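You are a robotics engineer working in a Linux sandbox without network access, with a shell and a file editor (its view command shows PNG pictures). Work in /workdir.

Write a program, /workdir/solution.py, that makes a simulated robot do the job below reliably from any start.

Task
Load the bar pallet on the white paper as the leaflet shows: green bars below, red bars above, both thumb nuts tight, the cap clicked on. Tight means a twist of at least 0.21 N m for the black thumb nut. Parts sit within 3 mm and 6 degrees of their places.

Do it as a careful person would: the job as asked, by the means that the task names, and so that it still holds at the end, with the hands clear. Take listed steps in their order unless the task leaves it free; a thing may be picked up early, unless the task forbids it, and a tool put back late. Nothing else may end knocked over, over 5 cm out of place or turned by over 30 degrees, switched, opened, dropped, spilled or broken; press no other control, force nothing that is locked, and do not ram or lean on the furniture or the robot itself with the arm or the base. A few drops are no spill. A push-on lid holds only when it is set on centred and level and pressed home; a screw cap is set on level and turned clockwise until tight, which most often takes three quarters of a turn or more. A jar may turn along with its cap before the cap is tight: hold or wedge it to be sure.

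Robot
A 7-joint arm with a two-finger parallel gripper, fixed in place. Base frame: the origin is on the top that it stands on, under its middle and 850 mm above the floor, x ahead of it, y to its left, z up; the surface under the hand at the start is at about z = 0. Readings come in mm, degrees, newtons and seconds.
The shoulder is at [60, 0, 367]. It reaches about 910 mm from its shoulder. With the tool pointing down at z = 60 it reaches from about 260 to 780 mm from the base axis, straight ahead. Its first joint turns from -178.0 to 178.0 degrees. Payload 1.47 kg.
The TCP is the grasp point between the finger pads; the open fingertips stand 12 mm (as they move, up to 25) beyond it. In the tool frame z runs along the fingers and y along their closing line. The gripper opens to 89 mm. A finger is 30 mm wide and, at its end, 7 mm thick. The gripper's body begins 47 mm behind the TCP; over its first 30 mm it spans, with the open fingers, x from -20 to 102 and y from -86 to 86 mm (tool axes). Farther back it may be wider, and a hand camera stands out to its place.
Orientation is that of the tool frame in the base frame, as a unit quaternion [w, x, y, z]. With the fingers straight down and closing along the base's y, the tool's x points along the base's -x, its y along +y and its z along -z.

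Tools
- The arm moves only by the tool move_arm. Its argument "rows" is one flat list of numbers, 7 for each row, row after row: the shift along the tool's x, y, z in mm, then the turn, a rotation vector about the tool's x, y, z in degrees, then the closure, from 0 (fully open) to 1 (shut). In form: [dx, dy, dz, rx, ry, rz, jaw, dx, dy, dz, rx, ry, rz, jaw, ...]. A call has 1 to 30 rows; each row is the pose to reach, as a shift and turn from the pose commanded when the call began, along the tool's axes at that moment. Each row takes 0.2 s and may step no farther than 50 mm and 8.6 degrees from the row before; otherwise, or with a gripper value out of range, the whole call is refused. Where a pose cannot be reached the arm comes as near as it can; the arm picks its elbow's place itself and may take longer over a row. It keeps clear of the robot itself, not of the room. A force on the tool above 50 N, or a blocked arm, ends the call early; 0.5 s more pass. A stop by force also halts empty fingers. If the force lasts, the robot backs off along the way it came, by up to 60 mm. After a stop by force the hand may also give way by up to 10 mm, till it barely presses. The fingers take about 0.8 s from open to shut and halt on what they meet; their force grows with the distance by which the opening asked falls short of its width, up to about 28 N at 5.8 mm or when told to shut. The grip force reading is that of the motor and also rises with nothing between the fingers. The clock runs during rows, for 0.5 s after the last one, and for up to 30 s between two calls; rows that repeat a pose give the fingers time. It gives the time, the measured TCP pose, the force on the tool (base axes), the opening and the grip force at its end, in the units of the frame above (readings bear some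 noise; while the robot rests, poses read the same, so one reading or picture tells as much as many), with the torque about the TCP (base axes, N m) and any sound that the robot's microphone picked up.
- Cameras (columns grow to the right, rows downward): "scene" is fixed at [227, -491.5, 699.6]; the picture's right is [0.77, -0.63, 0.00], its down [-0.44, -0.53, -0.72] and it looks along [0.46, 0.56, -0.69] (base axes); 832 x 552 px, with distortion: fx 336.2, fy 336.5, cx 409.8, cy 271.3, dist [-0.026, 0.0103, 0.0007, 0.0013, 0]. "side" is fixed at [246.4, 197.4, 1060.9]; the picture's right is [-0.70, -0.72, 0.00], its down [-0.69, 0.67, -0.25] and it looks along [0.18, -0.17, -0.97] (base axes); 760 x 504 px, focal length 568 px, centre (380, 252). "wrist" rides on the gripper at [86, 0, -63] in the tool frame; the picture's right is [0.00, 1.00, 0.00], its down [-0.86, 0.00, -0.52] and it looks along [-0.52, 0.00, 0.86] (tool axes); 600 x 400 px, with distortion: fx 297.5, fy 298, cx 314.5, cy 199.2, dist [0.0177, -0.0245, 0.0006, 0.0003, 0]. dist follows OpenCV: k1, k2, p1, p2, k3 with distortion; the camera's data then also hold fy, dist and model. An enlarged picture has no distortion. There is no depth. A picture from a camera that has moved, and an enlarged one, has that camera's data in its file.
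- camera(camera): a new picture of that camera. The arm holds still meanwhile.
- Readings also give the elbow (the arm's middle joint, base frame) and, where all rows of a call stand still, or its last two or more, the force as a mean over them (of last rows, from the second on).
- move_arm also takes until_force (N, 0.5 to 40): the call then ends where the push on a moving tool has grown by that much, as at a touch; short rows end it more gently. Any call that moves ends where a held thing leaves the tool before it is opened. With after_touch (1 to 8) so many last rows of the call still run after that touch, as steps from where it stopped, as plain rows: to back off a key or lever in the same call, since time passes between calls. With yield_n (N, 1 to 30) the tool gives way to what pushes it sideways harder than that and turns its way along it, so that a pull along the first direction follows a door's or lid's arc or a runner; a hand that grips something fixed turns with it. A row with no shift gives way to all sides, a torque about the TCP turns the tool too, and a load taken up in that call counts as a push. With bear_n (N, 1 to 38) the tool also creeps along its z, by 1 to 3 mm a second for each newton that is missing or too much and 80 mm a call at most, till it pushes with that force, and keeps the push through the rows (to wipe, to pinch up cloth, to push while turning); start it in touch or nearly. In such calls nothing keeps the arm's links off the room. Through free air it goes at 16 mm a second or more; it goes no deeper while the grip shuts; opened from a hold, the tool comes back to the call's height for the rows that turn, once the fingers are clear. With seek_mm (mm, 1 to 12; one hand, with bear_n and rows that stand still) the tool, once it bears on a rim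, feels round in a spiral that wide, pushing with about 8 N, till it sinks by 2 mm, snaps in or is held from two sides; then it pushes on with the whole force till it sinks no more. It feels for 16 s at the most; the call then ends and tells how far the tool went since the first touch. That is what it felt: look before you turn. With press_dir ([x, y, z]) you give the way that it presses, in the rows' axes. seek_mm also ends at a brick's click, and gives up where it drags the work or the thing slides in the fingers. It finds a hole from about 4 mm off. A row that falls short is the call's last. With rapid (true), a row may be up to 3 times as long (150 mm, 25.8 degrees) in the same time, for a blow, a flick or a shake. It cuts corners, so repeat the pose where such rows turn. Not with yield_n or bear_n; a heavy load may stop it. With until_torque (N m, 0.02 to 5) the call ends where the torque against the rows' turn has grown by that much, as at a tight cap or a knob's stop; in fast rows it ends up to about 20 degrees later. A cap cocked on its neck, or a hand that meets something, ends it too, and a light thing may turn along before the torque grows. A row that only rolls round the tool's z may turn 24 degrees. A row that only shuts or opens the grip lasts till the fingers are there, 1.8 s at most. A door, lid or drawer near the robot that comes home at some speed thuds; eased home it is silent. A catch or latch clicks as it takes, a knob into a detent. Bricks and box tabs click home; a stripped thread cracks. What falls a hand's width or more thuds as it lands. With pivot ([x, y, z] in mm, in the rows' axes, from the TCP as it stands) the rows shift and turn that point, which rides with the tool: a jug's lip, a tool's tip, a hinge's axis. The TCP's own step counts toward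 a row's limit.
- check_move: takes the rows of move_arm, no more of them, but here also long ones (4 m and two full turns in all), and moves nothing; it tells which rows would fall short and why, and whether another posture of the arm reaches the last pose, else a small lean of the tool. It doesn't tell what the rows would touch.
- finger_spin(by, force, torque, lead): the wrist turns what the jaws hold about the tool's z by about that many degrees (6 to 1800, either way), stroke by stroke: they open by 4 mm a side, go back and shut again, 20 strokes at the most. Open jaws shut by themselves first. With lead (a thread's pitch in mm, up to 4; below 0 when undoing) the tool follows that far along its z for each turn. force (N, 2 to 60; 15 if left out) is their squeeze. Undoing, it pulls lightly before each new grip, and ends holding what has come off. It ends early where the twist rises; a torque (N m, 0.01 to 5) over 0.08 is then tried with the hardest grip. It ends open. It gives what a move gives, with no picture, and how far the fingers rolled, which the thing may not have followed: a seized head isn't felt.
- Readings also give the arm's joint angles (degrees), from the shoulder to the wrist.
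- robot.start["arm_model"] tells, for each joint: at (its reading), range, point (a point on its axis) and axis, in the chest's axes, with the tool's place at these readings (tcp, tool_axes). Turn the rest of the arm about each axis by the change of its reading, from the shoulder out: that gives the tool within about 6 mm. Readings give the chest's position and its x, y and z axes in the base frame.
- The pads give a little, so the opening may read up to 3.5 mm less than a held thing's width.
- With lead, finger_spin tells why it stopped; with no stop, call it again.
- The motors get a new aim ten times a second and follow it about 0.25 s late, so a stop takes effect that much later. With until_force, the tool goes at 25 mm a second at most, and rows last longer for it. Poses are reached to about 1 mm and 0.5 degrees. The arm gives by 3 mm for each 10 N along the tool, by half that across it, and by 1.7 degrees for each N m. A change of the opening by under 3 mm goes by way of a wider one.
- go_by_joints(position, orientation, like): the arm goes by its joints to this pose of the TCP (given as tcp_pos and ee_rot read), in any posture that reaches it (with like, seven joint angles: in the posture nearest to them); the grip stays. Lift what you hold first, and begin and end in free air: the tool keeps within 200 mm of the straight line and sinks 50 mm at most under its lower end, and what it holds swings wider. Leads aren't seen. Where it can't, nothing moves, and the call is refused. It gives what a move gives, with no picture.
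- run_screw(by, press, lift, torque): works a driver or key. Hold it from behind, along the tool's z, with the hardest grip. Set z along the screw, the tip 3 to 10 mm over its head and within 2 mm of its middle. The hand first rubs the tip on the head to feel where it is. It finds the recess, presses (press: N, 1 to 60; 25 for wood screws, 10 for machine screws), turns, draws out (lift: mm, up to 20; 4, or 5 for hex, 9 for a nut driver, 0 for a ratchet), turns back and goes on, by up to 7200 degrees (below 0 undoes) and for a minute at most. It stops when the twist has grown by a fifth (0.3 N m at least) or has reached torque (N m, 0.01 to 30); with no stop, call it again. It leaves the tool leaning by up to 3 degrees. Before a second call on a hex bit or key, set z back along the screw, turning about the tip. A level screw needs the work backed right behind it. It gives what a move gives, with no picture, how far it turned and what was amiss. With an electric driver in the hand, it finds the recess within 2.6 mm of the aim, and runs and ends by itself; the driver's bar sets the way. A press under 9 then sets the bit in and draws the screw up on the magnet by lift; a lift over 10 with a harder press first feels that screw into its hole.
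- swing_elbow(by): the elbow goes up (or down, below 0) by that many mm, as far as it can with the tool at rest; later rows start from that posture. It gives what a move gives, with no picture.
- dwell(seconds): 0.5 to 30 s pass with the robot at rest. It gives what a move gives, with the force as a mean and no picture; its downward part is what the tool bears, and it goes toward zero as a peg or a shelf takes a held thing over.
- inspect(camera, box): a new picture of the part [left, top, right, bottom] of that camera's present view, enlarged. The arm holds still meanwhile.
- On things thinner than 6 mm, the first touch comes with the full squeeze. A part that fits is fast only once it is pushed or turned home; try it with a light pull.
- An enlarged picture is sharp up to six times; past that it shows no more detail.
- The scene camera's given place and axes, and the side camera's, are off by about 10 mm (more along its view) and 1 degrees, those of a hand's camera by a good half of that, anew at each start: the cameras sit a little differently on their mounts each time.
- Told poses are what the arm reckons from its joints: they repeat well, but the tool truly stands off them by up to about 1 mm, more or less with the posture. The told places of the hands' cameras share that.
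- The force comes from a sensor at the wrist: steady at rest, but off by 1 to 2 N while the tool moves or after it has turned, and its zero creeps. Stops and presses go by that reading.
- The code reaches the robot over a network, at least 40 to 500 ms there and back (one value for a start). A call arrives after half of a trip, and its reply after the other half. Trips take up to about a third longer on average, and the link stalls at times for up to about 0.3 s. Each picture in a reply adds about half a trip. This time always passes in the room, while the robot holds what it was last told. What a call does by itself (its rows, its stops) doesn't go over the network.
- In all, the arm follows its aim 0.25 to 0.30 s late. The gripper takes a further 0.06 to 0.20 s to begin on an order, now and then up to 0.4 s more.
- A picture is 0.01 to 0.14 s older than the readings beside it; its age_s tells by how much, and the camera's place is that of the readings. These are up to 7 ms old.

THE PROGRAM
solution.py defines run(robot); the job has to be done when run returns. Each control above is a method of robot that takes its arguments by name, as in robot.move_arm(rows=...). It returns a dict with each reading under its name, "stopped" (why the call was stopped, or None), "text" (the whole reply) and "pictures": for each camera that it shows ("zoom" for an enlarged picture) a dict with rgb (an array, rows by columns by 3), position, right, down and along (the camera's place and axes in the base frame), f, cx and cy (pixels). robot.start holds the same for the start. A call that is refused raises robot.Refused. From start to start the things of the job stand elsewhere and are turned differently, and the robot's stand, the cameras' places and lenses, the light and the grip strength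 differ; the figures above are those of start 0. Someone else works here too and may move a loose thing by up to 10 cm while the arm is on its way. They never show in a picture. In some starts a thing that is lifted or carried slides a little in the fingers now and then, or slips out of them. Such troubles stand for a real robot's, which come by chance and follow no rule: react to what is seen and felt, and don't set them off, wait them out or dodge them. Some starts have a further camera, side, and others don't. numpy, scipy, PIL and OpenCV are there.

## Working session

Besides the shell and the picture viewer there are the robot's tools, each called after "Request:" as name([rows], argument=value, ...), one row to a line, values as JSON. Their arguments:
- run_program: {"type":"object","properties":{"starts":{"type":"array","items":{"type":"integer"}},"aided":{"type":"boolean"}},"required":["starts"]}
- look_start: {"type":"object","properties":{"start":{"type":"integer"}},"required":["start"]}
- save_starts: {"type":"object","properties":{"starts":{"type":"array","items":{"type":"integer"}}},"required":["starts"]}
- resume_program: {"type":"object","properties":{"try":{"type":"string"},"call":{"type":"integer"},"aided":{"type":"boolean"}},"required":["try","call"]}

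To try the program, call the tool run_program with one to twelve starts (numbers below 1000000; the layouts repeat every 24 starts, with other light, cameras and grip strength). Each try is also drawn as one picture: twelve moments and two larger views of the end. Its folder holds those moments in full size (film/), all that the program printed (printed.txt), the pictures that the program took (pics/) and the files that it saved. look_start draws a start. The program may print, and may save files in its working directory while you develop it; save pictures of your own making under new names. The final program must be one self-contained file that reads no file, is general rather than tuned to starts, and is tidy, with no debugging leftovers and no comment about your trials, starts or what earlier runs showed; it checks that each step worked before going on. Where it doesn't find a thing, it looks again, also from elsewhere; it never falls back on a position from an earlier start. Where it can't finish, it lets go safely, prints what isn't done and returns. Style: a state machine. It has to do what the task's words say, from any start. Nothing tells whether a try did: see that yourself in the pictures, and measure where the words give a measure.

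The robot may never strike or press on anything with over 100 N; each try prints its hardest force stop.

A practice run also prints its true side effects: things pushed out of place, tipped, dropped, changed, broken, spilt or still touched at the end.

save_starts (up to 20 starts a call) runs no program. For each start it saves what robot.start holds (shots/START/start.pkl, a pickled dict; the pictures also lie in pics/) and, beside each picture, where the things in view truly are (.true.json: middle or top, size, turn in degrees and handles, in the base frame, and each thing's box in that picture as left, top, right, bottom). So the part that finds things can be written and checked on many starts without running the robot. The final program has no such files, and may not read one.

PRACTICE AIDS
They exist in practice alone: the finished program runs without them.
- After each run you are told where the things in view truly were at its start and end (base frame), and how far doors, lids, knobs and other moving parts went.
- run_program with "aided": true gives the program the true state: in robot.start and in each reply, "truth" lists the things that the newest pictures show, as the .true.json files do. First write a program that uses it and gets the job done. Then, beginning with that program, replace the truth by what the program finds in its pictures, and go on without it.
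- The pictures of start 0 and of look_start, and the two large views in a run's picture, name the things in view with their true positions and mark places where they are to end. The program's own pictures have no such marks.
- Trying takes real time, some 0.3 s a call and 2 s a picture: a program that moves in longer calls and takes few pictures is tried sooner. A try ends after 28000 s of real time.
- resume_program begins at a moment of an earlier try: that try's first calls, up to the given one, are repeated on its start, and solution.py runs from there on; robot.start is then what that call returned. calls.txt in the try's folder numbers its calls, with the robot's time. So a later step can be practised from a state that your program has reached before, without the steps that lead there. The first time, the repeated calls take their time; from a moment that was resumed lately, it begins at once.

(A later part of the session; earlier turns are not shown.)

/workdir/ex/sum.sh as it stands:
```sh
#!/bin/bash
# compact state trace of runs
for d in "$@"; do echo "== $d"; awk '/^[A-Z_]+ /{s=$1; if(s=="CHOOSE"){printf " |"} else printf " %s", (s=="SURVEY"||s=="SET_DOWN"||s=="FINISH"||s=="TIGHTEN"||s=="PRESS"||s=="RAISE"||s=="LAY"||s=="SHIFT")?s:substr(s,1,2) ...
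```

```bash
cd /workdir; ex/sum.sh runs/027*
```

```text
== runs/027_start69
 SURVEY |n AP PI SET_DOWN | RAISE LAY SURVEY |g .(-1.1) |g .(-0.8) |g AP PI AL AL AL AL AL AL AL AL AL AL AL IN CH(-0.6) |g .(-0.8) |g AP PI AL IN~~ CH(3.7) |d .(2.2) |r .(0.8) |r .(2.7) |r AP PI AL IN~~ CH(3.9) |r ~(-0.6) |r .(1.6) |s ~(2.6) |n AP PI AL IN~ TIGHTEN(8.2)(3.5)(2.9)(2.7)(2.8)(2.8)(3.0)(3.1) FINISH
== runs/027_start78
 SURVEY |n AP PI SET_DOWN | RAISE LAY SURVEY |n AP PI SET_DOWN | SHIFT SURVEY |g .(-0.7) |g .(-1.1) |g AP PI AL AL AL IN CH(None) SURVEY |g AP PI AL SET_DOWN |g .(-1.6) |g .(-0.9) |g AP PI AL IN~~ AL IN CH(-0.2) |d .(0.6) |r .(-0.6) |r .(-1.0) |r .(-0.2) |r .(-0.7) |r .(-0.4) |s .(0.1) |n AP PI AL IN~ TIGHTEN(8.9)(3.9)(-0.4) CH(-0.4) |n AP PI AL IN~ TIGHTEN(9.1)(4.4)(0.2) CH(0.3) |c AP PI AL IN PRESS CH(1.2) | FINISH
== runs/027_start80
 SURVEY SURVEY | RAISE LAY SURVEY |g .(-0.3) |g .(-2.0) |g .(-0.0) |g .(-0.2) |g AP PI AL IN~~ AL IN CH(-0.4) |d .(1.4) |r .(-1.0) |r .(-0.6) |r AP PI AL IN~~ CH(-0.8) |r ~(-0.7) |r .(-0.7) |s AP PI AL SET_DOWN |s ~(0.6) |n AP PI AL IN TIGHTEN(9.1)(4.5)(0.1) CH(0.1) |n AP PI AL IN~ TIGHTEN(8.7)(4.2)(0.0) CH(0.1) |c AP PI AL IN PRESS CH(3.2) SURVEY | CH(3.4) SURVEY | CH(3.0) SURVEY | CH(3.2) SURVEY | CH(3.1) SURVEY | CH(3.1) SURVEY | CH(2.7) | FINISH
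== runs/027_start81
 SURVEY |g .(0.1) |g .(0.1) |g .(0.1) |g .(-1.3) |g AP PI AL SET_DOWN |g AP PI AL SURVEY |g ~(0.7) |d .(1.3) |r .(-1.0) |r .(-0.6) |r .(-0.3) |r AP PI AL AL IN CH(0.2) |r .(-0.2) |s .(0.8) |n AP PI AL IN TIGHTEN(8.9)(4.2)(0.2) CH(0.0) |n AP PI AL IN TIGHTEN(9.0)(4.3)(-0.1) CH(-0.2) |c AP PI AL IN PRESS CH(1.8) | FINISH
== runs/027_start82
 SURVEY |g .(-0.0) |g .(-0.5) |g .(-0.3) |g .(-0.4) |g AP PI AL IN~ AL SET_DOWN |g AP PI AL IN~~ AL IN CH(-0.9) |d ~(1.0) |r .(-0.6) |r AP PI AL IN~~ AL IN~~ AL IN~~ AL IN~~ AL IN~~ AL IN CH(-0.8) |r .(-0.1) |r .(-0.7) |r .(-0.3) |s .(0.4) |n AP PI AL IN TIGHTEN(9.0)(3.9)(-0.3) CH(-0.0) |n AP PI AL IN TIGHTEN(8.5)(4.1)(-0.1) CH(-0.5) |c AP PI AL IN PRESS CH(1.4) | FINISH
== runs/027_start83
 SURVEY |g .(-1.5) |g .(-1.4) |g .(-0.0) |g AP PI AL IN~~ AL SET_DOWN |g .(-0.3) |g AP PI AL SET_DOWN |g .(-0.6) |d .(0.9) |r .(-0.6) |r AP PI AL IN~~ CH(-1.4) |r .(-1.8) |r .(-0.8) |r .(-0.3) |s .(0.6) |n AP PI AP |n AP PI AL IN TIGHTEN(9.0)(3.9)(-0.1) CH(-0.4) |n AP PI AL IN TIGHTEN(8.7)(3.9)(-0.3) CH(-0.4) |c AP PI AL IN PRESS CH(1.8) | FINISH
== runs/027_start84
 SURVEY | RAISE LAY SURVEY | SHIFT SURVEY |g AP PI AL SURVEY |g .(-1.3) |g .(-1.3) |g .(1.0) |g .(1.0) |g .(-1.0) |d AP PI AL SURVEY |d .(0.6) |r .(-0.9) |r .(-1.0) |r .(0.1) |r .(0.8) |r ~(0.2) |s .(0.2) |n AP PI AL IN TIGHTEN(8.6)(3.5)(-0.8) CH(-0.8) |n AP PI AL SURVEY |n AP PI AL IN TIGHTEN(8.8)(4.7)(0.5)(0.0) CH(-0.1) | SURVEY | SURVEY |c AP PI AL SET_DOWN |c AP PI AL IN PRESS CH(1.9) | FINISH
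== runs/027_start85
 SURVEY |g .(-0.5) |g .(0.2) |g .(1.0) |g AP PI AL SET_DOWN |g .(-1.3) |g AP PI AL SET_DOWN |g .(-0.1) |d .(1.3) |r .(-1.7) |r AP PI AL IN~~~ CH(-2.0) |r .(-1.5) |r .(-0.5) |r .(-0.5) |s .(1.6) |n AP PI AL IN TIGHTEN(9.4)(4.2)(0.1) CH(0.3) |n AP PI AL IN TIGHTEN(9.3)(5.0)(0.7) CH(0.5) |c AP PI AP |c AP PI AL IN PRESS CH(None) SURVEY | CH(1.4) | FINISH
== runs/027_start86
 SURVEY | SHIFT SURVEY |g .(0.2) |g AP PI AL AL IN CH(-0.2) |g AP PI AL SET_DOWN |g .(-1.0) |g AP PI AL SET_DOWN |g AP PI AL SURVEY |g .(-0.5) |g AP PI AL SURVEY |g AP PI AL SET_DOWN |g .(-0.2) |d AP PI AL SURVEY |d .(0.2) |r .(0.0) |r .(-0.9) |r .(-0.5) |r AP PI AL AL IN CH(-0.3) |r ~(0.0) |s .(-0.5) |n AP PI AL IN TIGHTEN(8.6)(4.0)(-0.7) CH(-0.6) |n AP PI AL IN TIGHTEN(8.8)(4.7)(0.0)(-0.2) CH(-0.4) |c AP PI AL IN PRESS CH(0.9) | FINISH
== runs/027_start87
 SURVEY |g .(0.2) |g .(-0.5) |g .(0.0) |g AP PI AL SET_DOWN |g .(-0.4) |g AP PI AL SET_DOWN |g ~(-0.8) |d .(1.8) |r .(-0.3) |r .(-0.8) |r ~(-0.1) |r .(-0.1) |r ~(-0.6) |s .(1.0) |n AP PI AL IN TIGHTEN(9.4)(4.7)(-0.1) CH(-0.4) |n AP PI AL IN TIGHTEN(9.1)(4.8)(0.5)(0.5) CH(-0.5) |c AP PI AL IN PRESS CH(1.0) | FINISH
== runs/027_start88
 SURVEY |r AP PI SET_DOWN | RAISE LAY SURVEY |g .(0.4) |g .(-0.9) |g .(-1.7) |g ~(0.0) |g ~(-1.1) |d .(1.6) |r .(-1.4) |r ~(-0.9) |r .(-0.1) |r .(-1.0) |r .(-0.1) |s .(1.4) |n AP PI AL IN TIGHTEN(9.4)(4.5)(0.3) CH(0.2) |n AP PI AL SET_DOWN |n AP PI AL SET_DOWN |n AP PI AL SET_DOWN |n AP PI AL SET_DOWN |n AP PI AL SET_DOWN |n AP PI AL SET_DOWN |n AP PI AL SET_DOWN |n AP PI AL SET_DOWN |n AP PI AL SET_DOWN |n AP PI AL SET_DOWN |n AP PI AL SET_DOWN |n AP PI AL SET_DOWN |n AP PI AL SET_DOWN |n AP PI AL SET_DOWN |n AP PI AL SET_DOWN |n AP PI AL SET_DOWN |n AP PI AL SET_DOWN |n AP PI AL SET_DOWN |n AP PI AL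 SET_DOWN |n AP PI AL SET_DOWN FINISH
== runs/027_start89
 SURVEY |g AP PI AL SURVEY |g .(-0.4) |g AP PI AL SET_DOWN |g .(-0.2) |g AP PI AL SET_DOWN |g AP PI AL IN~~ AL IN CH(0.4) |g AP PI AL SET_DOWN |g AP PI AL IN~~ AL IN~~ AL IN~ CH(-0.9) |d ~(1.7) |r .(-0.2) |r .(-0.1) |r .(-0.6) |r .(-0.3) |r AP PI AL SET_DOWN |r .(0.1) |s .(1.4) |n AP PI AL IN TIGHTEN(9.1)(4.0)(0.1) CH(-0.2) |n AP PI AP | SURVEY |n AP PI AL IN TIGHTEN(9.1)(4.4)(0.4) CH(-0.1) |c AP PI AL IN PRESS CH(0.9) | FINISH
```

```bash
cd /workdir; ls runs | tail -30; wc -l src/*.py; cat ex/tig.sh ex/seg.sh ex/sum.sh
```

```text
022_start65
022_start66
022_start67
023_start68
023_start69
023_start70
023_start71
023_start72
023_start73
023_start74
023_start75
023_start76
023_start77
023_start78
023_start79
024_start79
025_start79
026_start78
027_start69
027_start78
027_start80
027_start81
027_start82
027_start83
027_start84
027_start85
027_start86
027_start87
027_start88
027_start89
    18 src/00_head.py
    90 src/10_geometry.py
   171 src/20_parts.py
   238 src/30_vision.py
   306 src/40_detect.py
   242 src/50_arm.py
   410 src/60_plan.py
   691 src/70_job.py
  2166 total
#!/bin/bash
for d in "$@"; do echo "== $d"; awk '/^TIGHTEN/{t=1;printf "  T:"} /^CHECK|^SURVEY|^FINISH/{if(t)print ""; t=0} t&&/^  pallet/{match($0,/y-?[0-9.]+/); printf " %s",substr($0,RSTART,RLENGTH)} t&&/on pin/{printf "(%s)",$3} t&&/finger/{s=$0; match(s,/.torque.: [0-9.]+/); q=substr(s,RSTART+10,RLENGTH-10); match(s,/rolled.: [-0-9.]+/); r=substr(s,RSTART+9,RLENGTH-11); match(s,/strokes.: [0-9]+/); k=substr(s,RSTART+10,RLENGTH-10); printf " [%s:%s/%s%s]",q,r,k,(s~/asked for/)?"T":(s~/STOP/)?"?":""}' $d/log.txt; done
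#!/bin/bash
# seg.sh dir from to : log lines between call numbers
awk -v a=$2 -v b=$3 '/^   #[0-9]/{n=substr($1,2)+0} n>=a&&n<=b' /workdir/runs/$1/log.txt | grep -v " camera \| inspect " | sed "s/'until_force': /uf/; s/stopped in row/row/; s/'//g; s/  */ /g; s/move_a/mv/; s/go_by_/go/; s/touchw.*/touch/" | cut -c1-${4:-150}
#!/bin/bash
# compact state trace of runs
for d in "$@"; do echo "== $d"; awk '/^[A-Z_]+ /{s=$1; if(s=="CHOOSE"){printf " |"} else printf " %s", (s=="SURVEY"||s=="SET_DOWN"||s=="FINISH"||s=="TIGHTEN"||s=="PRESS"||s=="RAISE"||s=="LAY"||s=="SHIFT")?s:substr(s,1,2)} /target/{if(s=="CHOOSE")printf "%s",substr($2,1,1)} /wig/{printf "~"} /on pin/{printf "(%s)",$3} /REFUSED/{printf "!R"} /thud/{printf "!THUD"} /passed its limit/{printf "!50N"} /out of reach/{printf "!OOR"} /Traceback/{printf "!CRASH"} END{print ""}' $d/log.txt | sed 's/AP PI AL IN CH/./g; s/AP PI AL IN~ CH/~/g'; done
```

```bash
cd /workdir; cat src/70_job.py
```

```text
# ---------------------------------------------------------------- the job

SURVEY_HEIGHT = 380.0
SURE = 0.55  # the share of a part's outline that has to lie on edges
SNUG_TORQUE = 0.2
NUT_TORQUES = (0.37, 0.35, 0.32)
THREAD_PITCH = 1.5
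SPIRALS = ((0.7, 2.0), (1.5, 3.2))


class State(enum.Enum):
    SURVEY = enum.auto()    # look over the whole work area
    CHOOSE = enum.auto()    # choose the leaflet's next part and a grasp
    RAISE = enum.auto()     # lift a pallet that has tipped over
    LAY = enum.auto()       # and lay it down on the paper
    SHIFT = enum.auto()     # move a pallet that stands too near the robot
    APPROACH = enum.auto()  # look closely at the part
    PICK = enum.auto()      # grip it and lift it
    SET_DOWN = enum.auto()  # put it down for a better grip
    ALIGN = enum.auto()     # bring its hole over the pin
    INSERT = enum.auto()    # lower it on to the pin
    TIGHTEN = enum.auto()   # turn a nut tight
    PRESS = enum.auto()     # push the cap till it snaps on
    SETTLE = enum.auto()    # square a bar that has dropped on to its pin askew
    CHECK = enum.auto()     # let go and see that it sits
    FINISH = enum.auto()    # leave the hand empty and clear
    END = enum.auto()


def distinct(parts):
    """The best sighting of each part."""
    kept = []
    for part in sorted(parts, key=lambda p: -p.share):
        if not any(other.kind == part.kind and overlap(part.kind, other.pose, part.pose) for other in kept):
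            kept.append(part)
    return kept


class Job:
    """The state machine: each state has its method, which returns the next state."""

    def __init__(self, robot):
        self.arm = Arm(robot)
        self.chain = self.arm.chain
        self.bench = Bench(self.chain)
        self.target = self.grasp = self.held = self.pin = self.goal = None
        self.way = None  # by which the pallet was raised
        self.barred = []  # tool poses that didn't work
        self.tries = collections.Counter()  # visits to each state since the last part was seated

    def run(self):
        state = State.SURVEY
        while state is not State.END:
            self.tries[state] += 1
            if self.tries[state] > (6 if state is State.SURVEY else 20):
                state = State.FINISH
            try:
                state = getattr(self, "on_" + state.name.lower())()
            except self.arm.robot.Refused as refusal:
                print("The robot refused a call:", refusal)
                state = State.END if state is State.FINISH else State.FINISH
        self.report()

    def report(self):
        missing = collections.Counter(kind for kind, _, pins in LEAFLET for pin in pins
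                                      if (kind, pin) not in self.bench.seated)
        if missing:
            print("Not done. Still to put on:", ", ".join(f"{count} x {kind}" for kind, count in missing.items()))
        else:
            print("Done: the pallet is loaded, both nuts are tight and the cap has clicked on.")

    # Moving about

    def go(self, goal):
        """Travel through free air. Large turns are made over the middle of the work area."""
        joints = self.chain.posture(goal)
        if joints is None:
            return False
        if abs(joints[6] - self.arm.joints[6]) > 60:
            for place, roll in ((self.arm.aim[:3, 3], self.arm.joints[6]), (goal[:3, 3], joints[6])):
                free = self.bench.open_air(place)
                stop = hand_down((*free[:2], max(free[2], 200)), self.chain.bearing(free) - np.clip(roll, -160, 160))
                posture = self.chain.posture(stop) if gap(free, place) > 25 else None
                if posture is not None:
                    self.arm.travel(stop, posture)
        return self.arm.travel(goal, joints)

    def rise(self):
        """Draw the hand back along the fingers to the cruising height."""
        if self.arm.aim[2, 3] < CRUISE - 30:
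            self.arm.move(backed_off(self.arm.aim), step=25)

    def holding(self):
        return self.held is not None and abs(self.arm.opening - GRIP[self.target.kind][0]) < 5

    def lost(self):
        """The part has left the fingers: look for it."""
        self.held = None
        self.arm.grip(GRIP[self.target.kind][2])
        self.arm.shift(max(CRUISE - self.arm.aim[2, 3], 10) * UP, step=20)
        return State.SURVEY

    # Looking

    def look_from(self, station, side, height=SURVEY_HEIGHT):
        self.go(hand_down((*station[:2], height), self.chain.bearing(station) + side))
        return self.arm.look()

    def sightings(self, view, known, cover):
        """The parts that a picture may show. Small ones count only once they have been enlarged."""
        bench, found, hunches = self.bench, [], 0
        for part in detect(view, HALF, cover):
            if self.chain.radius(part.middle) > 840 or bench.in_stack(part):
                continue
            if part.kind in ROUND:
                if any(other.kind == part.kind and gap(other.middle, part.middle) < 15 for other in known):
                    continue
                if part.share < 0.55:
                    if part.kind != bench.next_step()[0] or bench.beyond(part.middle) > 100 or hunches == 3:
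                        continue
                    hunches += 1
                close = [self.arm.zoom(view, part.middle, 70)]
                part = fit_level(part.kind, part.pose, close)
                part = part if part.share > 0.8 else fit_askew(part, close)
            if part.share > 0.3 or part.kind in ROUND:
                found.append(part)
        return found

    def look_round(self, station, looks, views, seen):
        for side, height in looks:
            views.append(self.look_from(station, side, height))
            seen += self.sightings(views[-1], seen, self.bench.cover())

    def move_over_bars(self):
        """Bring the hand above the bars, as the fixed cameras show them."""
        arm = self.arm
        leads = [pose[:3, 3] for view in arm.fixed_views() for kind in BARS for pose in guess(view, kind)[:5]]
        leads = [lead for lead in leads if self.chain.radius(lead) < 760] or [arm.aim[:3, 3]]
        station = self.chain.within(np.median(leads, 0), 330, 480)
        self.bench.stations = [station]
        for place in (arm.aim[:3, 3], station):
            arm.move(frame((*place[:2], SURVEY_HEIGHT), arm.aim[:3, :3]))

    def calibrate(self, views, seen):
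        """Find how the hand camera really sits, from parts that it saw from several sides."""
        rough_mount(seen)
        parts = [Part(part.kind, part.pose) for part in distinct(seen) if part.share > 0.62 and part.kind not in ROUND]
        for reach in (5, 3) if parts else ():
            fit_together(parts, views, (8, 8, 3, 0.7, 0.7, 3), reach, mount_slack=(5, 5, 5, 0.7, 0.7, 0.7))

    def find_pallet(self, views, seen):
        """Find the pallet in the pictures, upright or tipped over."""
        bench = self.bench
        if not (bench.seated and self.see_pallet(views, [])):
            pallets = [fit_propped(fit_level("pallet", part.pose, views))
                       for part in distinct(seen) if part.kind == "pallet"]
            pallets = [part for part in pallets if part.share > 0.65 and part.agreed > 0.35 and part.score > 150]
            upright = max(pallets, key=lambda p: p.score, default=None)
            bench.pallet = upright or find_tipped_pallet(views) or bench.pallet

    def find_dropped(self, views):
        """Look for the leaflet's next parts on their pins; returns whether the target is now a bar askew there."""
        bench, askew = self.bench, False
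        kind, pins = bench.next_step()
        for pin in () if bench.tipped() or kind in ROUND else pins:
            seat = bench.seat(kind, pin)
            part = max((fit(kind, swung(seat, angle), views, (1, 1, 2, 0.5, 0.5, 3), 4, cover=bench.cover())
                        for angle in (range(-30, 31, 10) if kind in BARS else (0,))), key=lambda p: p.score)
            if part.share < SURE or part.agreed < 0.4:
                continue
            if alike(part.pose, seat, 4, 5 if kind in PLATES or self.tries[State.SETTLE] else 2.5):
                self.note_seated(kind, pin)
            elif kind in BARS:
                self.target, self.pin, askew = part, pin, True
        return askew

    def take_stock(self, views, seen):
        """Keep the sightings of loose parts on which the pictures agree."""
        bench, cover, parts = self.bench, self.bench.cover(), []
        for first in distinct([part for part in seen if part.kind != "pallet"]):
            if first.kind in ROUND:
                part = fit(first.kind, first.pose, views + first.views, (8, 8, 6, 1, 1, 1), 8, cover=cover)
                sure = first.share + part.agreed > (1.48 if self.tries[State.SURVEY] < 3 else 1.2)
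            else:
                part = fit_level(first.kind, first.pose, views, cover)
                plate, wanted = first.kind in PLATES, first.kind == bench.next_step()[0]
                if (plate and part.share < 0.85) or (wanted and part.share < SURE):
                    part = fit_askew(part, first.views + [v for v in views if v is not first.views[0]], cover)
                sure = part.share > (0.7 if plate and self.tries[State.SURVEY] < 3 else SURE) and part.agreed > 0.35
            if sure and not bench.in_stack(part):
                parts.append(part)
        bench.loose = distinct(parts)
        for part in bench.loose + [bench.pallet]:
            bench.widen(part)
        bench.grounds = [Ground(view, [part.points for part in bench.loose + [bench.pallet]]) for view in views]
        bench.tray = find_tray(bench.grounds, bench.stations[0])

    def look_closely(self, view):
        """Bring up to date the loose parts that a close picture shows; returns the target if it is there."""
        bench, target, cover = self.bench, self.target, self.bench.cover()
        kind, views = target.kind, [view]
        found = [part for part in distinct(detect(view, {kind, *BARS}, cover)) if part.share > 0.3
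                 and gap(part.middle, view.eye) < 260 and bench.beyond(part.middle) < 130 and not bench.in_stack(part)]
        near = [part for part in found if part.kind == kind and gap(part.middle, target.middle) < 25]
        if kind in ROUND:
            views = [self.arm.zoom(view, (near + [target])[0].middle, 70)]
        options = [fit(kind, pose, views, (5, 5, 2.5, 0.7, 0.7, 0.1 if kind in ROUND else 3), 4, cover=cover)
                   for pose in [part.pose for part in near] + [target.pose]]
        part = max(options, key=lambda p: p.share + (0.1 if p is options[0] else 0))
        if kind in ROUND:
            part = right_way_round(part, views, (5, 5, 3, 0.7, 0.7, 0.7))
        if (near or part.share > 0.3) and (part.share < (0.8 if kind in ROUND else SURE) or tilt_of(part.pose) > 4):
            self.arm.shift(30 * UP + 45 * unit(bench.open_air(part.middle) - part.middle + (0.1, 0, 0)) * (1, 1, 0))
            views.append(self.arm.look())
            if kind in ROUND:
                views[-1] = self.arm.zoom(views[-1], part.middle, 80)
            part = fit_askew(fit(kind, part.pose, views, (5, 5, 3, 0.7, 0.7, 2), 4, cover=cover), views, cover)
        found = [other for other in found if other.share > (0.8 if other.kind in ROUND else SURE) and other not in near]
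        there = part.share > (0.68 if kind in ROUND else 0.45)
        found += [part] * bool(there)
        bench.loose = found + [old for old in bench.loose if old is not target and not any(
            new.kind == old.kind and overlap(old.kind, old.pose, new.pose) for new in found)]
        return part if there else None

    def see_held(self, view):
        """Measure how the part sits in the fingers, also if it has slid or turned in them."""
        tool, kind = self.arm.pose, self.target.kind
        expected, axes = tool @ self.held, tool[:3, :3]
        views = [self.arm.zoom(view, expected[:3, 3], 60) if kind in ROUND else view]
        part = fit(kind, expected, views, (4, 0.8, 3, 0.3, 0.3, 0.4), 5, axes, shape=HELD_SHAPE[kind])
        settled = part.share > (0.88 if kind in BARS else 0.7)
        slides = [(0, 0)] if settled else itertools.product((0, -10, 10), (0, -9, 9, -20, 20, -35, 35, -60, 60))
        pad = tool @ frame((0, 0, 18))
        starts = [pad @ frame((x, 0, 0), turn((0, pitch, 0))) @ inverse(pad) @ expected for x, pitch in slides]
        starts += [upside_down(part)] if kind in ROUND else []
        free = max((fit(kind, pose, views, (8, 1, 6, 3, 8, 2), 7, axes, shape=part.shape) for pose in starts),
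                   key=lambda p: p.score)
        if free.score > part.score + 0.07 * abs(free.score) and not alike(free.pose, part.pose, 3, 2):
            part = free
        if part.share > 0.4:
            self.held = inverse(tool) @ part.pose
        return part

    def see_pallet(self, views, others):
        """Measure where the pallet stands, also if it has been moved; returns whether it was seen."""
        bench, known = self.bench, self.bench.pallet.pose
        in_front = [part.corners for part in others]

        def fitted(pose, reach, shape=None):
            cover = in_front + [carry(pose @ inverse(known), corners) for corners in bench.cover()]
            return fit("pallet", pose, views, (6, 6, 0.1, 0.05, 0.05, 3), reach, cover=cover, shape=shape)

        pallet = fitted(known, 5)
        if pallet.agreed < 0.75:
            loaded = loaded_shape(bench.seated)
            starts = [pose if pose[:3, 0] @ known[:3, 0] > 0 else half_turn(pose)
                      for pose in guess(views[-1], "pallet")]
            starts = [shifted(pose, (known[2, 3] - pose[2, 3]) * UP) for pose in starts if gap(pose, known) < 130]
            starts += [known @ frame((x, y, 0)) for x in (-40, -20, 0, 20, 40) for y in (-20, 0, 20)]
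            starts += [known @ flat(x, 0, 0, yaw) @ frame((-x, 0, 0))
                       for x in (-82, 0, 82) for yaw in (-22, -11, 11, 22)]
            rough = sorted((fitted(pose, 12, loaded) for pose in starts), key=lambda p: -p.score)[:4]
            best = max((fitted(part.pose, 4, loaded) for part in [pallet] + rough), key=lambda p: p.score)
            pallet = fitted(best.pose, 3)
        if pallet.share > 0.5:
            bench.pallet = pallet
            bench.widen(pallet)
        return pallet.share > 0.5

    def see_on_pin(self, view, expected):
        """The part on its pin, about so far above its seat; None if it isn't there."""
        kind, seat = self.target.kind, self.bench.seat(self.target.kind, self.pin)
        views = [self.arm.zoom(view, seat[:3, 3] + expected * UP, 70) if kind in ROUND else view]
        slack = (0.7, 0.7, 6, 0.5, 0.5, 0.1 if kind in ROUND else 3)
        part = max((fit(kind, shifted(seat, lift * UP), views, slack, 4) for lift in (expected, expected + 5, 0)),
                   key=lambda p: p.share)
        return part if part.share > 0.35 and gap(part.middle, seat) < 3.5 else None
< truncated lines 278-378 >
... @ self.held
            cover = [carry(pose, block((-115, -72, -2), (115, 72, 18)))]
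            cover += [carry(pose, drum(x, y, [(9, 0), (9, z + 4)])) for x, y, z in PINS]
            for part in distinct(self.sightings(view, bench.loose, cover)):
                if part.kind != "pallet" and part.share > 0.8 and bench.beyond(part.middle) < 0:
                    bench.loose = distinct(bench.loose + [part])
            bench.grounds.append(Ground(view, cover + [part.points for part in bench.loose]))

    def on_lay(self):
        arm, bench = self.arm, self.bench
        self.look_past_pallet()
        berth = next((pose for pose in bench.berths(bench.berth, 100, True) if bench.can_lay(pose, self.held)), None)
        if berth is None or not self.holding():
            return self.put_back()
        above, tool, out = bench.laying(berth, self.held)
        upright = hand_down(self.chain.within(tool[:3, 3] * (1, 1, 0) + 230 * UP, 330, 600), yaw_of(tool))
        if (arm.move(upright, step=12, swing=4) and arm.move(above, step=5, swing=2, until_force=12)
                and arm.move(shifted(tool, 16 * UP), step=5, until_force=6)):
            arm.move(shifted(tool, -10 * UP), step=2, until_force=4)
        early = arm.pose[2, 3] - tool[2, 3] > 25
        if early and self.holding():
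            arm.move(above, step=8)
            arm.move(upright, step=8, swing=3)
        if early or not self.holding():
            return self.put_back()
        self.held = None
        arm.grip(GRIP["pallet"][2])
        arm.move(out, step=2, until_force=15)
        arm.shift((CRUISE - arm.aim[2, 3]) * UP, step=20)
        bench.pallet = Part("pallet", berth)
        self.tries[State.SURVEY] = 0
        return State.SURVEY

    def on_shift(self):
        arm, bench = self.arm, self.bench
        grip = bench.pin_grip(bench.berth)
        first = bench.pallet.pose
        if not (self.go(bench.over_pin(first @ grip)) and self.see_pallet([arm.look()], [])):
            return State.SURVEY
        if not alike(first, bench.pallet.pose, 8, 4):
            return State.CHOOSE
        arm.grip(36)
        tool, goal = bench.pallet.pose @ grip, bench.berth @ grip
        if arm.move(shifted(tool, 45 * UP), step=15) and arm.move(tool, step=5, until_force=6):
            arm.grip(0)
        if 5 < arm.opening < 14:
            arm.shift(9 * UP, step=3, until_force=18)
            arm.move(shifted(goal, (arm.aim[2, 3] - goal[2, 3]) * UP), step=4, swing=1.5, until_force=15)
            arm.move(shifted(goal, -5 * UP), step=2, until_force=6)
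            pose = arm.pose @ inverse(grip)
            bench.pallet = Part("pallet", flat(*pose[:2, 3], min(first[2, 3], 0), yaw_of(pose)))
        arm.grip(36)
        self.rise()
        self.tries[State.SURVEY] = 0
        return State.SURVEY

    def on_approach(self):
        arm = self.arm
        tool = self.target.pose @ self.grasp
        if arm.opening < GRIP[self.target.kind][1] - 8:
            arm.grip(GRIP[self.target.kind][1])
        if not self.go(backed_off(tool)):
            self.barred.append(tool)
            return State.CHOOSE
        hover = arm.aim
        part = self.look_closely(arm.look())
        grasp = self.bench.plan(part, hover, self.barred)[1] if part else None
        if grasp is None:
            return State.CHOOSE
        self.target, self.grasp = part, grasp
        if not alike(backed_off(part.pose @ grasp), arm.aim, 30, 16) and not self.go(backed_off(part.pose @ grasp)):
            self.barred.append(part.pose @ grasp)
            return State.CHOOSE
        return State.PICK

    def on_pick(self):
        arm, part = self.arm, self.target
        tool = part.pose @ self.grasp
        arm.set_opening(GRIP[part.kind][1])
        if not alike(backed_off(tool), arm.aim, 8, 3):
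            arm.move(backed_off(tool))
        if arm.move(tool @ frame((0, 0, -42)), step=25) and arm.can_move(tool):
            if not arm.move(tool, step=5, until_force=7) and alike(arm.pose, tool, 10, 2):
                # The shoulder of a finger may have landed on a neighbour.
                arm.grip(GRIP[part.kind][0] + 2)
                arm.move(tool, step=3, until_force=7)
        off = carry(inverse(tool), arm.pose[:3, 3])
        if alike(arm.pose, tool, 3.5, 2):
            arm.grip(0)
            self.held = frame(-off * (1, 0, 1)) @ inverse(self.grasp)
        if not self.holding():
            self.held = None
            if self.tries[State.PICK] > 1:
                self.barred.append(tool)
            arm.grip(GRIP[part.kind][1])
            self.rise()
            return State.APPROACH if self.tries[State.PICK] % 4 else State.SURVEY
        self.bench.loose.remove(part)
        if overlap("pallet", self.bench.pallet.pose, part.pose) and not arm.shift(12 * UP, step=2, until_force=8):
            self.barred.append(tool)
            return self.lost()
        arm.move(arm.aim @ frame((0, 0, -30)), step=12)
        way_out = self.bench.way_out(Part(part.kind, arm.aim @ self.held))
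        if way_out.any():
            arm.shift(way_out, step=15)
        self.rise()
        return State.ALIGN if self.bench.berth is None else State.SET_DOWN

    def on_set_down(self):
        arm, bench, kind = self.arm, self.bench, self.target.kind
        if not self.holding():
            return self.lost()
        visit = self.tries[State.SET_DOWN]
        view = self.look_from(bench.stations[visit // 2 % len(bench.stations) - 1], 90 * (-1) ** visit, 300)
        if not self.holding():
            return self.lost()
        part = self.see_held(view)
        places = bench.resting_places(kind, self.held, bench.grounds + [Ground(view, [part.corners])])
        places = [tool for tool in places if not any(alike(tool, other, 70, 30) for other in self.barred)]
        tool = next((tool for tool in places[:4] if self.go(backed_off(tool)) or not self.holding()), None)
        if tool is None or not self.holding():
            return State.SET_DOWN
        if not (arm.can_move(tool) and arm.move(shifted(tool, 40 * UP), step=25)):
            self.barred.append(tool)
            self.rise()
            return State.SET_DOWN
        if arm.move(shifted(tool, 8 * UP), step=5, until_force=5):
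            arm.move(shifted(tool, -6 * UP), step=2, until_force=4)
        if not self.holding():
            return self.lost()
        if arm.pose[2, 3] - tool[2, 3] > 14:
            self.barred.append(tool)
            self.rise()
            return State.SET_DOWN
        pose = arm.pose @ self.held
        if kind not in ROUND or tilt_of(pose) < 35:
            pose = flat(*pose[:2, 3], arm.pose[2, 3] - tool[2, 3] + HALF[kind][2], yaw_of(pose) * (kind not in ROUND))
        bench.loose.append(Part(kind, pose))
        self.held = None
        arm.grip(GRIP[kind][1])
        self.rise()
        return State.CHOOSE

    def on_align(self):
        arm, bench, kind = self.arm, self.bench, self.target.kind
        if not self.holding():
            return self.lost()
        if not square(kind, inverse(self.held)):
            return State.SET_DOWN
        cost, self.pin, goal = bench.placing(kind, self.held, bench.next_step()[1], bench.obstacles())
        if cost == np.inf:
            return State.SET_DOWN
        hover = hover_over(goal, kind, self.held)
        if kind in PLATES:
            hover = bench.beside(hover)
        if not (alike(hover, arm.aim, 30, 16) or self.go(shifted(hover, 20 * UP))) or not arm.move(hover):
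            return State.SET_DOWN if self.tries[State.ALIGN] % 3 == 0 else State.ALIGN
        view = arm.look()
        if not self.holding():
            return self.lost()
        part = self.see_held(view)
        if part.share < 0.4:
            return State.SET_DOWN
        if not self.see_pallet([view], [part]):
            view = self.look_from(bench.stations[-1], 90 * (-1) ** self.tries[State.ALIGN], 300)
            if not (self.see_pallet([view], [Part(kind, arm.pose @ self.held)])
                    and self.go(shifted(hover, 20 * UP)) and self.holding()):
                return State.ALIGN
        seat = bench.seat(kind, self.pin)
        if kind in ROUND:
            seat = seat @ flat(0, 0, 0, yaw_of(inverse(seat) @ part.pose))
        self.goal = seat @ inverse(self.held)
        if not (alike(self.goal, goal, 7, 3) and square(kind, inverse(self.held))):
            return State.ALIGN
        return State.INSERT if kind not in PLATES or arm.move(hover_over(self.goal, kind, self.held)) else State.ALIGN

    def on_insert(self):
        arm, kind, goal = self.arm, self.target.kind, self.goal
        entry = PINS[0 if kind in PLATES else self.pin][2] - self.bench.seat(kind, self.pin)[2, 3] + HALF[kind][2]
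        arm.move(shifted(goal, (entry + 5) * UP), step=8)
        height, stalls, arm.latched = np.inf, 0, False
        for attempt in range(6):
            push = 4 if kind in ROUND else 11 if attempt else 7
            fast = kind not in ROUND and arm.aim[2, 3] > goal[2, 3] + 9
            touched = fast and not arm.move(shifted(goal, 6 * UP), step=5, until_force=push)
            touched = touched or not arm.move(shifted(goal, -5 * UP), step=2, until_force=push)
            if not self.holding():
                return self.lost()
            before, height = height, arm.pose[2, 3] - goal[2, 3]
            stalls = stalls + 1 if before - height < 3 else 0
            if not touched or height > entry + 4:
                break
            if kind in ROUND and height < entry - 3:
                return State.TIGHTEN if kind == "nut" else State.PRESS
            if kind not in ROUND and (abs(height) < 3.5 or (stalls and height < entry - 2 * HALF[kind][2] - 3)):
                return State.CHECK
            if stalls == len(SPIRALS):
                break
            arm.wiggle(*SPIRALS[stalls])
            arm.shift(3.4 * UP)
        return self.draw_off()

    def draw_off(self):
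        """Lift the part off the pin for another try; one that binds is let go, so as not to drag the pallet."""
        arm = self.arm
        lift = hover_over(self.goal, self.target.kind, self.held)[2, 3] - arm.aim[2, 3]
        arm.shift(min(lift, 4) * UP)
        return State.ALIGN if arm.shift(max(lift - 4, 1) * UP, step=5, until_force=9) else State.CHECK

    def on_tighten(self):
        """Turn the nut down, gripping it anew each time at the height at which it is seen."""
        arm, bench = self.arm, self.bench
        self.held, height, tight = None, 8.0, False
        for _ in range(8):
            seat = bench.seat("nut", self.pin)[:3, 3]
            arm.grip(GRIP["nut"][1])
            if gap(arm.aim, seat) < 10:
                arm.unwind(WOUND)
            arm.shift(25 * UP)
            grip = hand_down((0, 0, tip_reach(GRIP["nut"][0]) - 4), self.chain.bearing(seat) - WOUND)
            if not self.go(shifted(grip, seat + (height + 28) * UP)):
                continue
            view = arm.look()
            self.see_pallet([view], [Part("nut", frame(seat + height * UP))])
            nut = self.see_on_pin(view, height)
            if nut is None:
                return self.lost()
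            height = nut.middle[2] - seat[2]
            if tight and height < 2:
                return State.CHECK
            grip = shifted(grip, bench.seat("nut", self.pin)[:3, 3] + height * UP)
            arm.move(grip, step=5, until_force=7)
            if not alike(arm.pose, grip, 5, 3):
                continue
            snug = arm.spin(np.clip(360 * height / THREAD_PITCH + 400, 400, 1500), SNUG_TORQUE, THREAD_PITCH)
            height = max(height - arm.reading.get("fingers rolled", 0) / 360 * THREAD_PITCH, 0)
            # The last strokes are short, because little more than this twist turns the pallet along.
            tight = snug and any(arm.spin(12, torque) for torque in NUT_TORQUES)
        return State.FINISH

    def on_press(self):
        arm = self.arm
        for push in (24, 32, 36):
            if not arm.latched:
                arm.move(shifted(self.goal, -14 * UP), step=2, until_force=push)
            if arm.latched:
                return State.CHECK
            arm.shift(8 * UP if arm.force[2] > 10 else 3 * UP)
        arm.shift(30 * UP, step=8)
        return State.ALIGN

    def on_settle(self):
        """Shut the fingers round the bar, which turns it about its pin, then square it and push it down."""
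        arm, bench, kind = self.arm, self.bench, self.target.kind
        seat = bench.seat(kind, self.pin)
        bench.loose = [part for part in bench.loose if gap(part.middle, seat) > 25]
        angle = yaw_of(inverse(seat) @ self.target.pose)
        between = Part(kind, swung(seat, angle - np.clip(angle, -16, 16)))
        grasp = bench.plan(between, arm.aim, [])[1]
        arm.grip(GRIP[kind][1])
        if grasp is None or not self.go(backed_off(between.pose @ grasp)):
            return State.SURVEY
        tool = shifted(between.pose @ grasp, 5 * UP)
        if arm.move(tool @ frame((0, 0, -42)), step=25):
            arm.move(tool, step=5, until_force=7)
        if not alike(arm.pose, tool, 5, 2):
            self.rise()
            return State.SURVEY
        arm.grip(0)
        arm.move(shifted(seat @ grasp, (arm.aim[2, 3] - (seat @ grasp)[2, 3]) * UP), step=2, swing=3)
        arm.shift(-8 * UP, step=2, until_force=7)
        return State.CHECK

    def on_check(self):
        arm, bench, kind = self.arm, self.bench, self.target.kind
        self.held = None
        if arm.opening < GRIP[kind][2] - 2:
            arm.grip(GRIP[kind][2])
        arm.shift(max(CRUISE - arm.aim[2, 3], 10) * UP, step=20)
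        seat = bench.seat(kind, self.pin)
        if gap(arm.aim, seat) > 70:
            self.go(hand_down((*seat[:2, 3], CRUISE), self.chain.bearing(seat[:3, 3]) + 90))
        view = arm.look()
        self.see_pallet([view], [Part(kind, seat)])
        part = self.see_on_pin(view, 0)
        if part is None or abs(part.middle[2] - bench.seat(kind, self.pin)[2, 3]) > (3 if kind in ROUND else 7):
            return State.TIGHTEN if part and kind == "nut" else State.SURVEY
        if kind == "cap" and not arm.latched:
            return State.SURVEY
        self.note_seated(kind, self.pin)
        return State.CHOOSE

    def note_seated(self, kind, pin):
        self.bench.seated.append((kind, pin))
        self.barred = []
        self.tries.clear()

    def on_finish(self):
        """Let go of anything still held and draw the hand clear."""
        arm = self.arm
        if self.holding() and self.target.kind == "pallet":
            self.put_back()
        if self.holding():
            self.on_set_down()
        if self.holding():
            arm.shift(-arm.aim[2, 3] * UP, step=5, until_force=5)
            arm.grip(GRIP[self.target.kind][1])
        if arm.aim[2, 3] < 220:
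            arm.shift((220 - arm.aim[2, 3]) * UP, step=25)
        return State.END


def run(robot):
    Job(robot).run()
```

```bash
cd /workdir; sed -n 276,380p src/70_job.py
```

```text
                   key=lambda p: p.share)
        return part if part.share > 0.35 and gap(part.middle, seat) < 3.5 else None

    # The states

    def on_survey(self):
        bench, views, seen = self.bench, [], []
        first = not bench.stations
        if first:
            self.move_over_bars()
        else:
            self.arm.grip(FULL_OPENING)
        left, right = ((90, -90), (0, 165), (45, -135), (135, -45))[(self.tries[State.SURVEY] - 1) % 4]
        self.look_round(bench.stations[0], [(left, SURVEY_HEIGHT), (right, SURVEY_HEIGHT)], views, seen)
        for kinds in (("pallet",), PLATES):
            places = [part for part in seen if part.kind in kinds and part.share > 0.65]
            if places:
                bench.stations[1:] = [self.chain.within(max(places, key=lambda p: p.share).middle, 330, 520)]
                break
        looks = [(right, SURVEY_HEIGHT), (right, 210), (left, 210), (left, SURVEY_HEIGHT)]
        self.look_round(bench.stations[-1], looks, views, seen)
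        if not bench.seated:
            self.calibrate(views, seen)
        self.find_pallet(views, seen)
        if bench.pallet is None:
            return State.SURVEY
        askew = self.find_dropped(views)
        self.take_stock(views, seen)
        if len(bench.stations) < 2:
            bench.stations.append(self.chain.within(bench.pallet.middle, 330, 520))
            return State.SURVEY
        return State.SETTLE if askew else State.CHOOSE

    def choose_among(self, parts):
        """Make the part with the best grasp the target; returns whether any can be gripped."""
        best = np.inf
        for part in sorted(parts, key=lambda p: abs(self.chain.radius(p.middle) - 420)):
            cost, grasp = self.bench.plan(part, self.arm.aim, self.barred, best - 0.5)
            if grasp is not None:
                best, self.grasp, self.target = cost, grasp, part
        return best < np.inf

    def on_choose(self):
        bench = self.bench
        kind, pins = bench.next_step()
        if kind is None:
            return State.FINISH
        bench.berth = bench.find_berth()
        if bench.berth is not None and self.choose_among(bench.lying_at(bench.berth, 14)):
            return State.APPROACH
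        if bench.tipped():
            return State.SURVEY if bench.berth is None else State.RAISE
        if bench.berth is not None and self.tries[State.SHIFT] < 3:
            return State.SHIFT
        bench.berth = None
        parts = [part for part in bench.loose if part.kind == kind]
        for part, pin in itertools.product(parts, pins) if kind == "nut" or self.arm.latched else ():
            if gap(part.middle, bench.seat(kind, pin)) < 7 and part.middle[2] > bench.seat(kind, pin)[2, 3] - 8:
                self.target, self.pin = part, pin
                bench.loose.remove(part)
                return State.TIGHTEN if kind == "nut" else State.CHECK
        in_the_way = [part for part in parts if overlap("pallet", bench.pallet.pose, part.pose)]
        if self.choose_among(in_the_way) or self.choose_among([part for part in parts if part not in in_the_way]):
            return State.APPROACH
        self.barred = []
        return State.SURVEY

    def on_raise(self):
        arm, bench = self.arm, self.bench
        self.target, self.way = bench.pallet, bench.raising()
        if self.way is None or not self.go(self.way[0] @ frame((0, 0, -90))):
            return State.SURVEY
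        pallet = fit("pallet", bench.pallet.pose, [arm.look()] + bench.pallet.views, (3, 3, 2, 2, 2, 2), 3)
        if fit("pallet", pallet.pose, pallet.views[:1], (2, 2, 2, 1, 1, 1), 4).share < 0.4:
            return State.SURVEY
        bench.pallet = pallet
        self.way = bench.raising() or self.way
        arm.grip(GRIP["pallet"][1])
        if arm.move(self.way[0] @ frame((0, 0, -60)), step=12) and arm.move(self.way[0], step=5, until_force=6):
            arm.grip(0)
            self.held = bench.edge_grip(180 * ((pallet.pose @ bench.edge_side())[:3, 0] @ arm.aim[:3, 0] < 0))
            arc = [shifted(pose, 0.6 * k * UP) for k, pose in enumerate(self.way[1:-1])]
            if arm.follow(arc) and arm.move(self.way[-1], step=10, swing=2) and self.holding():
                return State.LAY
        return self.put_back()

    def put_back(self):
        """Stand the pallet where it was raised and let it lean back on to its pins."""
        arm = self.arm
        if self.holding():
            arm.move(shifted(self.way[-2], 25 * UP), step=8, swing=3)
            arm.move(shifted(self.way[-2], -5 * UP), step=3, until_force=6)
            arm.grip(GRIP["pallet"][1])
            arm.follow(self.way[-2::-1])
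        return self.lost()

    def look_past_pallet(self):
        """See the ground that the pallet hid, leaning the pallet aside because it is still in the way."""
        arm, bench, raised = self.arm, self.bench, self.way[-1]
        for radius, ahead, lean in ((290, 50, 25), (330, 50, 40), (400, 10, 0)):
            place = self.chain.within(carry(raised, (ahead, 0, -20)), radius, radius)
            arm.move(frame(place, raised[:3, :3] @ turn(lean * np.cross(UP, self.held[:3, 2]))), step=12, swing=4)
            view, pose = arm.look(), arm.pose @ self.held
            cover = [carry(pose, block((-115, -72, -2), (115, 72, 18)))]
            cover += [carry(pose, drum(x, y, [(9, 0), (9, z + 4)])) for x, y, z in PINS]
```

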